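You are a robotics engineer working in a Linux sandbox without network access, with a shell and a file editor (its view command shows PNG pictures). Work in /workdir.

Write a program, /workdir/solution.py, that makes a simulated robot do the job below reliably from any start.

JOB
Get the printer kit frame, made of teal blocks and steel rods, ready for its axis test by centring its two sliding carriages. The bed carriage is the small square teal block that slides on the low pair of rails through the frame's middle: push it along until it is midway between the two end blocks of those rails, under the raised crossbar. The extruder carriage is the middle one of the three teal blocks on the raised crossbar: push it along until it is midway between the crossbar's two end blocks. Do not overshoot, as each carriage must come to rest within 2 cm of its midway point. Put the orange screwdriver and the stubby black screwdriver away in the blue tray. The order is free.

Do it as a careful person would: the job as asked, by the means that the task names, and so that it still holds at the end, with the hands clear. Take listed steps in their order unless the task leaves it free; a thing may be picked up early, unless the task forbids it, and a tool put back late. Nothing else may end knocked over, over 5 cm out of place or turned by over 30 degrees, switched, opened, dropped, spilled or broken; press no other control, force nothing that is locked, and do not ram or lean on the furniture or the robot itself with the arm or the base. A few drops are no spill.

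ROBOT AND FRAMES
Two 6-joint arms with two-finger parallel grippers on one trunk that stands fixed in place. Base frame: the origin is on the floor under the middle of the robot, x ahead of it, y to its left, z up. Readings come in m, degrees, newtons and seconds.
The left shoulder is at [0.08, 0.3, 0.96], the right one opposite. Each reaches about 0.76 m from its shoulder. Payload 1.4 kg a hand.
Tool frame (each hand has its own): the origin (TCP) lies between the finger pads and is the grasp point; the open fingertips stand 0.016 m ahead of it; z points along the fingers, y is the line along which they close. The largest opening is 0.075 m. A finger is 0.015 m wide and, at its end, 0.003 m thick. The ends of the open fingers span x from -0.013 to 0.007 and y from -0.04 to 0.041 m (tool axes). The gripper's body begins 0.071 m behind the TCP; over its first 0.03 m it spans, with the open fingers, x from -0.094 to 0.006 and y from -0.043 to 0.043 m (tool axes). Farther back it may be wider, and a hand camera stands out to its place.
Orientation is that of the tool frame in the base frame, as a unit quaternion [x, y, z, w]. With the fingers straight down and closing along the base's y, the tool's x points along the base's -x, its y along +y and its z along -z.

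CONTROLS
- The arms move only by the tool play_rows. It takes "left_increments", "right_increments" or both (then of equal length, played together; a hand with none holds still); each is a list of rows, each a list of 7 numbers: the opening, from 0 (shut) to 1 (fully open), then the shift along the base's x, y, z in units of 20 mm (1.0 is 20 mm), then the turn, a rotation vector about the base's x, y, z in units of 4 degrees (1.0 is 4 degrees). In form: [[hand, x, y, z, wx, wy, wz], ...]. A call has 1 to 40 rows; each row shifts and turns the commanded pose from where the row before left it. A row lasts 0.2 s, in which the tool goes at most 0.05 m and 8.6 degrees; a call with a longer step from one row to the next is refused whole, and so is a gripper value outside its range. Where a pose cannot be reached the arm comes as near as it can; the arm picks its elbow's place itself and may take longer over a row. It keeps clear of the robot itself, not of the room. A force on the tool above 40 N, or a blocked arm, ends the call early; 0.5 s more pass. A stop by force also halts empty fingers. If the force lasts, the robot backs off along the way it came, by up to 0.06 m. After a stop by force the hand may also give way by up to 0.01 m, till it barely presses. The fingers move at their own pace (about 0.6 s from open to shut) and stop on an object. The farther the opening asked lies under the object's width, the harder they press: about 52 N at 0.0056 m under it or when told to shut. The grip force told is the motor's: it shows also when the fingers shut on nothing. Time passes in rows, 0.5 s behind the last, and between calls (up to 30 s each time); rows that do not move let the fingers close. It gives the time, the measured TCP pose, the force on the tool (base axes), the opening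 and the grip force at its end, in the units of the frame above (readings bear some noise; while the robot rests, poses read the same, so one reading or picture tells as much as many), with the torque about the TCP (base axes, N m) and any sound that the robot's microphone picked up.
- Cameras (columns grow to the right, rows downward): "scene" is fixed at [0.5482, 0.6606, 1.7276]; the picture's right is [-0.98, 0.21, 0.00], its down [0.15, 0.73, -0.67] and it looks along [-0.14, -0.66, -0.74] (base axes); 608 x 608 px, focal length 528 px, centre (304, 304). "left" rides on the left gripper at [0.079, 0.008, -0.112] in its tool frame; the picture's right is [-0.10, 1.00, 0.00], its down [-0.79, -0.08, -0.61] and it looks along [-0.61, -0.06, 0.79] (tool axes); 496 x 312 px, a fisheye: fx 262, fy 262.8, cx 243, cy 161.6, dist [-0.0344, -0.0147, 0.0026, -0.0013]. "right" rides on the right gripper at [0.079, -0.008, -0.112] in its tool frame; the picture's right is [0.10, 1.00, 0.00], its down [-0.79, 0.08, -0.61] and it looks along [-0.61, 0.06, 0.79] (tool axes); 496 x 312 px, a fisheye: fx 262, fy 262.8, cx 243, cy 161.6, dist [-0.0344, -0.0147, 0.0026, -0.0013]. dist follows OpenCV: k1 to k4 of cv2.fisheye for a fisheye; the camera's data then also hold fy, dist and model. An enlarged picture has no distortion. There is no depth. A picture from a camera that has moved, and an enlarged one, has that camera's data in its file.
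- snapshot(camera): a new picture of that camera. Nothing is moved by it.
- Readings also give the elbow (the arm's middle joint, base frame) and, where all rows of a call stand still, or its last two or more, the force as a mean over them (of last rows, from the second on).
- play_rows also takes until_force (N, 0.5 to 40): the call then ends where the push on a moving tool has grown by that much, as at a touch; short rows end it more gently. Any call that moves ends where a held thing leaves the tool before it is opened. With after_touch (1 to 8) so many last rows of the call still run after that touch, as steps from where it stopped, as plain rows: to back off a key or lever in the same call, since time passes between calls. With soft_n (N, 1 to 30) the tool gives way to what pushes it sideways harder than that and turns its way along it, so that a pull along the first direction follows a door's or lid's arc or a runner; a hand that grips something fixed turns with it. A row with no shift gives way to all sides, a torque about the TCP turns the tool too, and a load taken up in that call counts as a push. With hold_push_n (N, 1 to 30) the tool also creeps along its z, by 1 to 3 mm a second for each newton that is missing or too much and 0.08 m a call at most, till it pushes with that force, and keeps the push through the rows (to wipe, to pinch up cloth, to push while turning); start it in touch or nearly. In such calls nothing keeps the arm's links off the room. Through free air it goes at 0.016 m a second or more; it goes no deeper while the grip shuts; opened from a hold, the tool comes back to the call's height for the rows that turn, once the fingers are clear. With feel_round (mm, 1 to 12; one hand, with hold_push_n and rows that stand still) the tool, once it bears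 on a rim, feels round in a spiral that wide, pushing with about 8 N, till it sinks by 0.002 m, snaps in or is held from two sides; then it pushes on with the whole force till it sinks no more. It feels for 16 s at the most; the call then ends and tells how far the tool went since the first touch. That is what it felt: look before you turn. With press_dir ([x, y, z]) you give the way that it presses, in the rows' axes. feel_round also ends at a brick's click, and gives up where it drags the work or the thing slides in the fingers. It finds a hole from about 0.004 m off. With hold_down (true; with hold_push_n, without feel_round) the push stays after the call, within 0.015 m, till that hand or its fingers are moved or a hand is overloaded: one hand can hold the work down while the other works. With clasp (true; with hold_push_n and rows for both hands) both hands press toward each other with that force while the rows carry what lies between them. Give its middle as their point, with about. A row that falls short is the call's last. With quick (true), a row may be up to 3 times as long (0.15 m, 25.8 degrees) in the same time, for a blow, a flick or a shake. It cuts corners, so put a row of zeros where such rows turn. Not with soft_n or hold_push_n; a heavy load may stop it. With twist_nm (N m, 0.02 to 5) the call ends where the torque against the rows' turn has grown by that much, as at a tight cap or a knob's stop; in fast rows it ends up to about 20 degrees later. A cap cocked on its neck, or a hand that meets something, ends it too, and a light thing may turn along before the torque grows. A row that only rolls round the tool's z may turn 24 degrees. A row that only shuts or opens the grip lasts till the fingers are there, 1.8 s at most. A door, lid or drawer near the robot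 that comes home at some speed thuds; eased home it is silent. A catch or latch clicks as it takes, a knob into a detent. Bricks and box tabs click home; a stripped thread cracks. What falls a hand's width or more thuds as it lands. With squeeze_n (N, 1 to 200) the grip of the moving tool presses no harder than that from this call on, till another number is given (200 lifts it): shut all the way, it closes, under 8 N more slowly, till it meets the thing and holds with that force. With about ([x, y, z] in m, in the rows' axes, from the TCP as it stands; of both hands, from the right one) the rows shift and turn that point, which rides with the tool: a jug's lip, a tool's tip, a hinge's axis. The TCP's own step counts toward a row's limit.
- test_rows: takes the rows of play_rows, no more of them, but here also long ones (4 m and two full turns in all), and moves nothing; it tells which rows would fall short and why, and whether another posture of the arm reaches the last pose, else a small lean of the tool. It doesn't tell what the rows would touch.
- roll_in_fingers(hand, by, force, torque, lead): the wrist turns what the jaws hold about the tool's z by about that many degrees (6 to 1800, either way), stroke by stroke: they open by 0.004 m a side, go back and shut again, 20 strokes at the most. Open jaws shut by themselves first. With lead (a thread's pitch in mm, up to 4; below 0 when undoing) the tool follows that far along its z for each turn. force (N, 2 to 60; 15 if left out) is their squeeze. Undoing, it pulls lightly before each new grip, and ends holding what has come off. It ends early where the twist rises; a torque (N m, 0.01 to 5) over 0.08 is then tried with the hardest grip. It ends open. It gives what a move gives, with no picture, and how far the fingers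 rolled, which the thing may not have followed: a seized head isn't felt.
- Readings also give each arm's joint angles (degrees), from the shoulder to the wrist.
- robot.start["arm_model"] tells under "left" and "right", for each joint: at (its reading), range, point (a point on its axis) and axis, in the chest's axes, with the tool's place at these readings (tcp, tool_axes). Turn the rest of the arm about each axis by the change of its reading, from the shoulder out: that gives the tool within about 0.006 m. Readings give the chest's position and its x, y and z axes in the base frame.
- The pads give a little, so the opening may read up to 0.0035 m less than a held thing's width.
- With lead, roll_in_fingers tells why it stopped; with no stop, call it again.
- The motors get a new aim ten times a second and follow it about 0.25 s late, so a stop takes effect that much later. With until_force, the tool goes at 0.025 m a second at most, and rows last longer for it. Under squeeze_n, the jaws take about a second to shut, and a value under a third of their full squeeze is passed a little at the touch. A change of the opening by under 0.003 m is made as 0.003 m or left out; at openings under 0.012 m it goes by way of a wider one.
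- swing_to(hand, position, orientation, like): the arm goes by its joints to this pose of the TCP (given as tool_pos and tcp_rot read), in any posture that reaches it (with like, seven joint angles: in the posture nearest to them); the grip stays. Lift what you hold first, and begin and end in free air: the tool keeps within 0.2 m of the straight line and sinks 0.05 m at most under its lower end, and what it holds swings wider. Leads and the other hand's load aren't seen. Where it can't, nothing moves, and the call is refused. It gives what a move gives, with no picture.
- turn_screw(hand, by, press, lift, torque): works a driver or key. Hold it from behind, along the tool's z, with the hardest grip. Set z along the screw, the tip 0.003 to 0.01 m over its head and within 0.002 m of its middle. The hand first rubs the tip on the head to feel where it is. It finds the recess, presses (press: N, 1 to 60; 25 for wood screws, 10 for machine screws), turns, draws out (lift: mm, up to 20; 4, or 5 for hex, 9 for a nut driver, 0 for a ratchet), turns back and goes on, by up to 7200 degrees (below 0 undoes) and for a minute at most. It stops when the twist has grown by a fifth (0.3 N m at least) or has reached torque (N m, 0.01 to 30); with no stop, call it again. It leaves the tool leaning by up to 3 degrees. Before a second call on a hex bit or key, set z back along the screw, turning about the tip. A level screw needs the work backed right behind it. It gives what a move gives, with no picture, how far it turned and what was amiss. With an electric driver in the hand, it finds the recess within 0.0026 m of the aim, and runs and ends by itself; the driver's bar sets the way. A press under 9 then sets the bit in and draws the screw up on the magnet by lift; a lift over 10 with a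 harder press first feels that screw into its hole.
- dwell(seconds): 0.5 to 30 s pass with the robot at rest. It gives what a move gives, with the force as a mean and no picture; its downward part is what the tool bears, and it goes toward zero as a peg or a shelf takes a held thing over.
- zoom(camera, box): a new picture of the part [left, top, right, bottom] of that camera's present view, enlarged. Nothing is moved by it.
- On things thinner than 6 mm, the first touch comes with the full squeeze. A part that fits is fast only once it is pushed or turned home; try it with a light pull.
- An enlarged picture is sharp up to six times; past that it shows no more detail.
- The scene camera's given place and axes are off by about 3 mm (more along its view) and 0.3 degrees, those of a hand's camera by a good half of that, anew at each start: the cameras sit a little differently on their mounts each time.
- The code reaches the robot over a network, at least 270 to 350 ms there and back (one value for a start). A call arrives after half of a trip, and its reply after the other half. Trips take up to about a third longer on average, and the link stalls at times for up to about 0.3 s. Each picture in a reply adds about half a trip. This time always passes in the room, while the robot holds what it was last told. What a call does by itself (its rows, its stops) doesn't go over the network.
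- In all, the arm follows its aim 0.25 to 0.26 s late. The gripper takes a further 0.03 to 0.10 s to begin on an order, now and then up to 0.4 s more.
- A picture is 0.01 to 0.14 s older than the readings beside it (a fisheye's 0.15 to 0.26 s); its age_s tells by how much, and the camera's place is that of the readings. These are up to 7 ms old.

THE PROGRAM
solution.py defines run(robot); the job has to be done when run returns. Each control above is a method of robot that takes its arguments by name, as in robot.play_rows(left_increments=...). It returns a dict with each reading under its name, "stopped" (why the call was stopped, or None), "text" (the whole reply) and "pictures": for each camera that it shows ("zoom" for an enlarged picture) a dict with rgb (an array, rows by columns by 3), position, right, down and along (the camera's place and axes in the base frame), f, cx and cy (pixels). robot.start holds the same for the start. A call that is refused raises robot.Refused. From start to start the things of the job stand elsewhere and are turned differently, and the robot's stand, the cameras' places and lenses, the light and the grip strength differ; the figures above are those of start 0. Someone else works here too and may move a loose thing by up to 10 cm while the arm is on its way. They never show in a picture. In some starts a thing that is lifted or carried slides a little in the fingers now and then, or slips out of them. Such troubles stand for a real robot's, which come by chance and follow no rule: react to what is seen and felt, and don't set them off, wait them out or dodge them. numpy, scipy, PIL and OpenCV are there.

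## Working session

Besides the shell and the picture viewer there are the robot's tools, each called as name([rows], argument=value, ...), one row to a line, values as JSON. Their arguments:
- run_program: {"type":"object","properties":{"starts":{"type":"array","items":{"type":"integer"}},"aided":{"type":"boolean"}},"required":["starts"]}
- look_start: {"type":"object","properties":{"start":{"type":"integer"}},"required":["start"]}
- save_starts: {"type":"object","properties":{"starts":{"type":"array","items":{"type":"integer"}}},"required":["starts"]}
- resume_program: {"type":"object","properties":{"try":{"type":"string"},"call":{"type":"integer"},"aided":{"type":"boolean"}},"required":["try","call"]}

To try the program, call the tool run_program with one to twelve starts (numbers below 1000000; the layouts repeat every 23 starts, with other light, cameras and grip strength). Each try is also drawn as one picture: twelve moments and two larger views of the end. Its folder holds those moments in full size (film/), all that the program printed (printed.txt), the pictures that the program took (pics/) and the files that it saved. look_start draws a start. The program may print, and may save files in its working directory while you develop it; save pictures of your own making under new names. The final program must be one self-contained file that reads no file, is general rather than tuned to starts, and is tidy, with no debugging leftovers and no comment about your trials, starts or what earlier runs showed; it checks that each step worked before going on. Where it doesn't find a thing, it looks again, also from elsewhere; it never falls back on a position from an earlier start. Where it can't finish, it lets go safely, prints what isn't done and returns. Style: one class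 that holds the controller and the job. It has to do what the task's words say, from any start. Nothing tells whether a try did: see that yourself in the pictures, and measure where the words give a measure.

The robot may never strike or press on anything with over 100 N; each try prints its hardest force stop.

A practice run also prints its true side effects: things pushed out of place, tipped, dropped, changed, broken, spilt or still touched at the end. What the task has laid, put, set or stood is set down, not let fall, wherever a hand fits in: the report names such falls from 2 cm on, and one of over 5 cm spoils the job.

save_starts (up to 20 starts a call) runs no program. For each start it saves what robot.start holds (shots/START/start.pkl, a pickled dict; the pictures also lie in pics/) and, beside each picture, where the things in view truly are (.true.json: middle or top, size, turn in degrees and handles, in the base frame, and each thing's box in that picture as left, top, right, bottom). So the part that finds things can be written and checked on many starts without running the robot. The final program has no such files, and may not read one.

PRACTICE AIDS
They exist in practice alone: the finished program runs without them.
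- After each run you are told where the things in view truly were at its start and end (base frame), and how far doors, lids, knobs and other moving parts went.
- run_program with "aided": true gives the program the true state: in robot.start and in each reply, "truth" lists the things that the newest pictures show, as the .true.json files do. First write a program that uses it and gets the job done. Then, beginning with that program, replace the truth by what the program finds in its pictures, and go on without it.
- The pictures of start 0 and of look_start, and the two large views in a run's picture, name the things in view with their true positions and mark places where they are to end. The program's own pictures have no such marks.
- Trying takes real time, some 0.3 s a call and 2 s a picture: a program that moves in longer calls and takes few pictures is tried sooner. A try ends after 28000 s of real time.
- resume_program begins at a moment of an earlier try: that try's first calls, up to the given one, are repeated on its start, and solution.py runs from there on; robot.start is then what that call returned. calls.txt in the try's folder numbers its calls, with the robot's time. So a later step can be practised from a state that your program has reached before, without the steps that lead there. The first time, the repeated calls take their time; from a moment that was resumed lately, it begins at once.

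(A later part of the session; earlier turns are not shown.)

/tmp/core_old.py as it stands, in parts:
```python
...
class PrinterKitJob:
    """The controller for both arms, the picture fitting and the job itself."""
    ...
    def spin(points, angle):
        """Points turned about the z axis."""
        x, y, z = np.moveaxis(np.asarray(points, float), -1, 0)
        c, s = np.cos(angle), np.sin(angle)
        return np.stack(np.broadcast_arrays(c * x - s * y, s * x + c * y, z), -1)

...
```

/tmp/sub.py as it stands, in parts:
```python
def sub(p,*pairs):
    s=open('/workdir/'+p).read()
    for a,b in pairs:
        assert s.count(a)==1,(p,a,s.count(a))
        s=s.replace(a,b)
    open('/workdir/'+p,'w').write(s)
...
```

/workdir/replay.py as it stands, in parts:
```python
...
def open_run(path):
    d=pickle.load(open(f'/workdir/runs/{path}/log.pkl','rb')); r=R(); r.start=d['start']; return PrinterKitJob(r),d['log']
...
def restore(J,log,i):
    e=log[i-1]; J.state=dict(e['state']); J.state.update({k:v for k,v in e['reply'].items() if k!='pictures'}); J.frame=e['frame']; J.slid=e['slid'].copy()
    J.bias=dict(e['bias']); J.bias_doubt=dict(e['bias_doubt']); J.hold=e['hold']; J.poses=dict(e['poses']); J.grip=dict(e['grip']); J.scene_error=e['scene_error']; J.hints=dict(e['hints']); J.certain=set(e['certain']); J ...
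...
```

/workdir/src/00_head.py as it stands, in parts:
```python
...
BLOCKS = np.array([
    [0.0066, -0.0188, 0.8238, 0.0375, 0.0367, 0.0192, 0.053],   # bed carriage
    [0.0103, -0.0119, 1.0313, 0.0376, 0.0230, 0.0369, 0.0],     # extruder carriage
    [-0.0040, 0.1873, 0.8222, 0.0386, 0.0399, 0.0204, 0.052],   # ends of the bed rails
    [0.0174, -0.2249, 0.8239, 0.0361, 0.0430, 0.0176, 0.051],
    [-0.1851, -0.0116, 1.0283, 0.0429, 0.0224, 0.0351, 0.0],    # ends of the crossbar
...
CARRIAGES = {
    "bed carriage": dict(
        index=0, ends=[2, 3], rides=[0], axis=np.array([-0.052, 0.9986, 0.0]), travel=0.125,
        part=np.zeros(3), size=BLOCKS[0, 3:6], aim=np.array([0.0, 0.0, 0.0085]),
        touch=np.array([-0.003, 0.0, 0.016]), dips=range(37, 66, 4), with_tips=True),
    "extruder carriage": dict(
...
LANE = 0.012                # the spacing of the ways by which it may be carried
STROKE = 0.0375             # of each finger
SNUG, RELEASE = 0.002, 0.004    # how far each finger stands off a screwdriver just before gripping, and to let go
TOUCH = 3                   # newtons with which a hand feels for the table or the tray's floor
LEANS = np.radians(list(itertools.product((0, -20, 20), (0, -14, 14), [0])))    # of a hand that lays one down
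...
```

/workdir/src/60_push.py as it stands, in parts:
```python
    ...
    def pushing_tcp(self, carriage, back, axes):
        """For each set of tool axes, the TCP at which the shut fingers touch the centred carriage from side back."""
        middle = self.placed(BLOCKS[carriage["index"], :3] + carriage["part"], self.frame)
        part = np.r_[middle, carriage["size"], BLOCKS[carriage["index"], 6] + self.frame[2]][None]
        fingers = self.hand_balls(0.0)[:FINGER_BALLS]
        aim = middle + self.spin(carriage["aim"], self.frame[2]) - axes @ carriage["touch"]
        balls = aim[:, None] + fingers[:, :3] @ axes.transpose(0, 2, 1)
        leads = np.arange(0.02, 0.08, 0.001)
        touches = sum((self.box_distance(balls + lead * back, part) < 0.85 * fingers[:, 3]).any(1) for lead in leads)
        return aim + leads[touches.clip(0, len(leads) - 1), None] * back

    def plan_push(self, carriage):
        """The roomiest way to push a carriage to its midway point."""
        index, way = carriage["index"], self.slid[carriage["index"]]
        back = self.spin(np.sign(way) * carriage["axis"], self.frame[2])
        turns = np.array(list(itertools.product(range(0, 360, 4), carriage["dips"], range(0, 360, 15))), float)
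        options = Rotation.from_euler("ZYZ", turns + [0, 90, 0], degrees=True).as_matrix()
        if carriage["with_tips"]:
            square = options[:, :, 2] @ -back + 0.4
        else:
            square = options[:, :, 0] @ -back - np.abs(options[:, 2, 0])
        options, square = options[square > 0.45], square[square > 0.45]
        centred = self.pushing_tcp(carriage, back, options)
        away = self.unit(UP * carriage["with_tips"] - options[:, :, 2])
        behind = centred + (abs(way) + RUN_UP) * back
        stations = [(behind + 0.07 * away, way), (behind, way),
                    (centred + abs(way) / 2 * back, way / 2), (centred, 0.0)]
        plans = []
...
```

View /tmp/a.png

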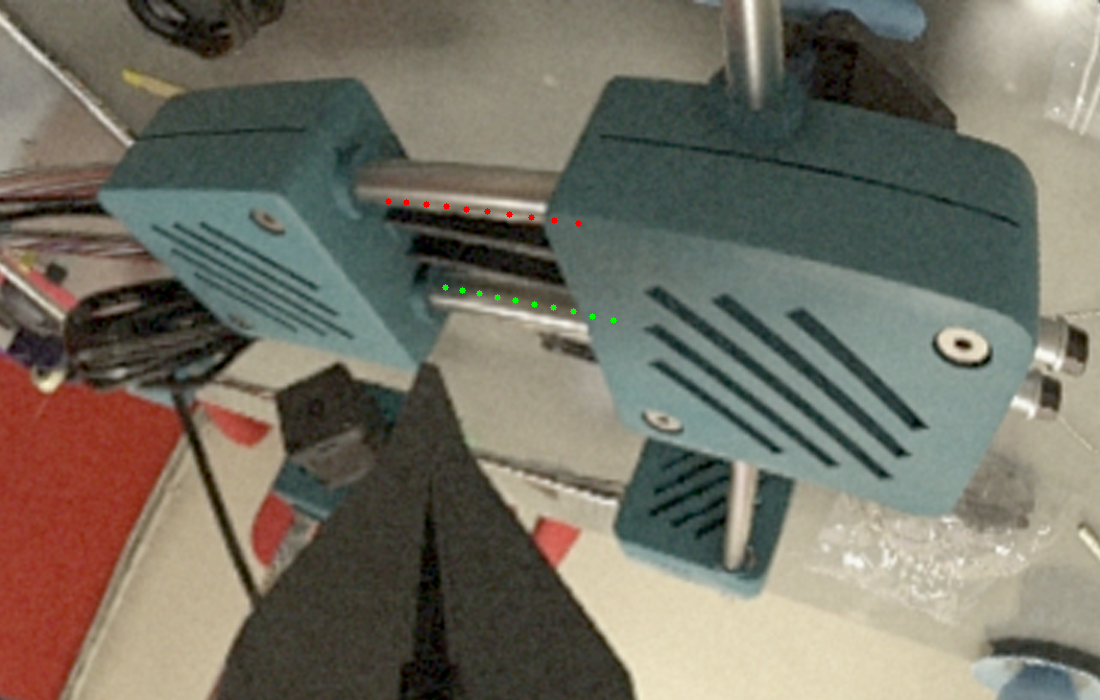

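```bash
cd /workdir && export OMP_NUM_THREADS=1 && python3 - <<'E'
import sys; sys.path.insert(0,'/tmp')
from sub import *
sub('src/60_push.py',('''        """For each set of tool axes, the TCP at which the shut fingers touch the centred carriage from side back."""
''','''        """For each set of tool axes, the TCP at which the shut fingers touch the centred carriage from side back.

        Tilted fingertips go higher, so that their lower corner passes over the belt between the rails.
        """
'''),("""        balls = aim[:, None] + fingers""","""        aim[:, 2] += carriage["with_tips"] * FINGER_WIDTH / 2 * np.abs(axes[:, 2, 0])
        balls = aim[:, None] + fingers"""))
sub('src/00_head.py',("""STROKE = 0.0375             # of each finger
""","""STROKE = 0.0375             # of each finger
FINGER_WIDTH = 0.015
"""))
E
./build.sh && cat > /tmp/tcmp.py <<'E'
import sys,glob,os; sys.path.insert(0,'/workdir'); sys.path.insert(0,'/tmp')
from replay import *
import core_old
seen=set()
for d in sorted(glob.glob('/workdir/runs/02[89]_*')+glob.glob('/workdir/runs/030_*')):
    name=os.path.basename(d); J,log=open_run(name); restore(J,log,4)
    key=(tuple((J.frame[:2]/.012).round()),round(J.frame[2],1),)
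    if key in seen: continue
    seen.add(key); K=core_old.PrinterKitJob(J.robot); restore(K,log,4); c=CARRIAGES['bed carriage']; out=[]
    for X in (K,J):
        p=X.plan_push(c); A=J.spin(p['axes'].T,-J.frame[2]-.052)
        P=p['centred']+np.array([[.007,0,.016],[-.008,0,.016]])@p['axes'].T
        out.append(f"{p['side'][0]} x{A[0].round(2)} z{A[2].round(2)} tips{np.sort((P[:,2]-BLOCKS[0,2])*1000).round()} m{p['merit']:.3f}")
    print(name[9:],int(name[9:])%23,(J.frame*[1000,1000,57.3]).round(),'\n   ',out[0],'\n   ',out[1])
E
python3 /tmp/tcmp.py 2>&1 | cut -c1-150
```

```text
241 11 [706.  77.  45.] 
    l x[-0.76  0.23 -0.61] z[ 0.4  -0.59 -0.71] tips[ 2. 12.] m0.130 
    l x[-0.74  0.14 -0.65] z[ 0.46 -0.59 -0.66] tips[ 7. 17.] m0.137
242 12 [706.   4.  45.] 
    l x[-0.9  -0.44  0.  ] z[ 0.31 -0.64 -0.71] tips[8. 8.] m0.116 
    l x[-0.82  0.07 -0.56] z[ 0.35 -0.72 -0.6 ] tips[ 7. 16.] m0.122
243 13 [ 548. -546.    0.] 
    r x[-0.77  0.16 -0.61] z[ 0.45 -0.55 -0.71] tips[ 2. 12.] m0.139 
    r x[-0.77  0.16 -0.61] z[ 0.45 -0.55 -0.71] tips[ 7. 16.] m0.145
245 15 [701.   5.  45.] 
    l x[-0.87 -0.5   0.  ] z[ 0.33 -0.57 -0.75] tips[8. 8.] m0.118 
    l x[-0.84  0.05 -0.53] z[ 0.38 -0.65 -0.66] tips[ 7. 15.] m0.123
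250 20 [711.  66.  45.] 
    l x[-0.86 -0.5   0.  ] z[ 0.33 -0.57 -0.75] tips[8. 8.] m0.127 
    l x[-0.74  0.14 -0.65] z[ 0.47 -0.59 -0.66] tips[ 7. 17.] m0.133
252 22 [706.   6.  45.] 
    l x[-0.9  -0.44  0.  ] z[ 0.31 -0.64 -0.71] tips[8. 8.] m0.116 
    l x[-0.83  0.01 -0.56] z[ 0.4  -0.69 -0.6 ] tips[ 7. 16.] m0.122
258 5 [708.  80.  45.] 
    l x[-0.76  0.22 -0.61] z[ 0.4  -0.58 -0.71] tips[ 2. 12.] m0.130 
    l x[-0.74  0.14 -0.65] z[ 0.47 -0.59 -0.66] tips[ 7. 17.] m0.136
278 2 [ 502. -503.    0.] 
    r x[-0.77  0.17 -0.61] z[ 0.44 -0.55 -0.71] tips[ 2. 12.] m0.139 
    r x[-0.77  0.17 -0.61] z[ 0.44 -0.55 -0.71] tips[ 7. 16.] m0.145
283 7 [ 551. -547.    0.] 
    r x[-0.77  0.16 -0.61] z[ 0.44 -0.55 -0.71] tips[ 2. 12.] m0.139 
    r x[-0.77  0.16 -0.61] z[ 0.44 -0.55 -0.71] tips[ 7. 16.] m0.145
285 9 [ 550. -497.   -0.] 
    r x[-0.77  0.16 -0.61] z[ 0.45 -0.55 -0.71] tips[ 2. 12.] m0.139 
    r x[-0.77  0.16 -0.61] z[ 0.45 -0.55 -0.71] tips[ 7. 16.] m0.145
292 16 [ 559. -496.    0.] 
    r x[-0.77  0.17 -0.61] z[ 0.44 -0.55 -0.71] tips[ 2. 12.] m0.139 
    r x[-0.77  0.17 -0.61] z[ 0.44 -0.55 -0.71] tips[ 7. 16.] m0.145
297 21 [ 596. -498.    0.] 
    r x[-0.77  0.16 -0.61] z[ 0.44 -0.55 -0.71] tips[ 2. 12.] m0.139 
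    r x[-0.77  0.16 -0.61] z[ 0.44 -0.55 -0.71] tips[ 7. 16.] m0.145
301 2 [ 506. -496.    0.] 
    r x[-0.77  0.16 -0.61] z[ 0.44 -0.55 -0.71] tips[ 2. 12.] m0.139 
    r x[-0.77  0.16 -0.61] z[ 0.44 -0.55 -0.71] tips[ 7. 16.] m0.145
310 11 [702.  75.  45.] 
    l x[-0.76  0.22 -0.61] z[ 0.4  -0.58 -0.71] tips[ 2. 12.] m0.134 
    l x[-0.74  0.28 -0.61] z[ 0.36 -0.61 -0.71] tips[ 7. 16.] m0.140
```

```bash
cd /workdir && export OMP_NUM_THREADS=1 && python3 - <<'E'
import sys; sys.path.insert(0,'/tmp')
from sub import *
sub('src/60_push.py',("""            square = options[:, :, 2] @ -back + 0.4
""","""            square = np.minimum(options[:, :, 2] @ -back + 0.4, 0.95) - 0.25 * np.abs(options[:, 2, 0])
"""))
E
./build.sh && python3 /tmp/tcmp.py 2>&1 | cut -c1-150 | awk 'NR%3!=2' | paste - -; ./build.sh dev_log.py dev_trace.py; grep -c FINGER_WIDTH solution.py
```

```text
241 11 [706.  77.  45.] 	    l x[ 0.92  0.36 -0.17] z[ 0.11 -0.65 -0.75] tips[ 8. 11.] m0.129
242 12 [706.   4.  45.] 	    l x[-0.9  -0.44  0.  ] z[ 0.31 -0.64 -0.71] tips[8. 8.] m0.116
243 13 [ 548. -546.    0.] 	    r x[-0.77  0.16 -0.61] z[ 0.45 -0.55 -0.71] tips[ 7. 16.] m0.136
245 15 [701.   5.  45.] 	    l x[-0.87 -0.5   0.  ] z[ 0.33 -0.57 -0.75] tips[8. 8.] m0.118
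250 20 [711.  66.  45.] 	    l x[-0.86 -0.5   0.  ] z[ 0.33 -0.57 -0.75] tips[8. 8.] m0.127
252 22 [706.   6.  45.] 	    l x[-0.9  -0.44  0.  ] z[ 0.31 -0.64 -0.71] tips[8. 8.] m0.116
258 5 [708.  80.  45.] 	    l x[ 0.92  0.36 -0.17] z[ 0.12 -0.65 -0.75] tips[ 8. 11.] m0.129
278 2 [ 502. -503.    0.] 	    r x[-0.77  0.17 -0.61] z[ 0.44 -0.55 -0.71] tips[ 7. 16.] m0.136
283 7 [ 551. -547.    0.] 	    r x[-0.77  0.16 -0.61] z[ 0.44 -0.55 -0.71] tips[ 7. 16.] m0.136
285 9 [ 550. -497.   -0.] 	    r x[-0.77  0.16 -0.61] z[ 0.45 -0.55 -0.71] tips[ 7. 16.] m0.136
292 16 [ 559. -496.    0.] 	    r x[-0.77  0.17 -0.61] z[ 0.44 -0.55 -0.71] tips[ 7. 16.] m0.136
297 21 [ 596. -498.    0.] 	    r x[-0.77  0.16 -0.61] z[ 0.44 -0.55 -0.71] tips[ 7. 16.] m0.136
301 2 [ 506. -496.    0.] 	    r x[-0.77  0.16 -0.61] z[ 0.44 -0.55 -0.71] tips[ 7. 16.] m0.136
310 11 [702.  75.  45.] 	    l x[-0.87  0.02 -0.5 ] z[ 0.4  -0.58 -0.71] tips[ 7. 15.] m0.131
2
```

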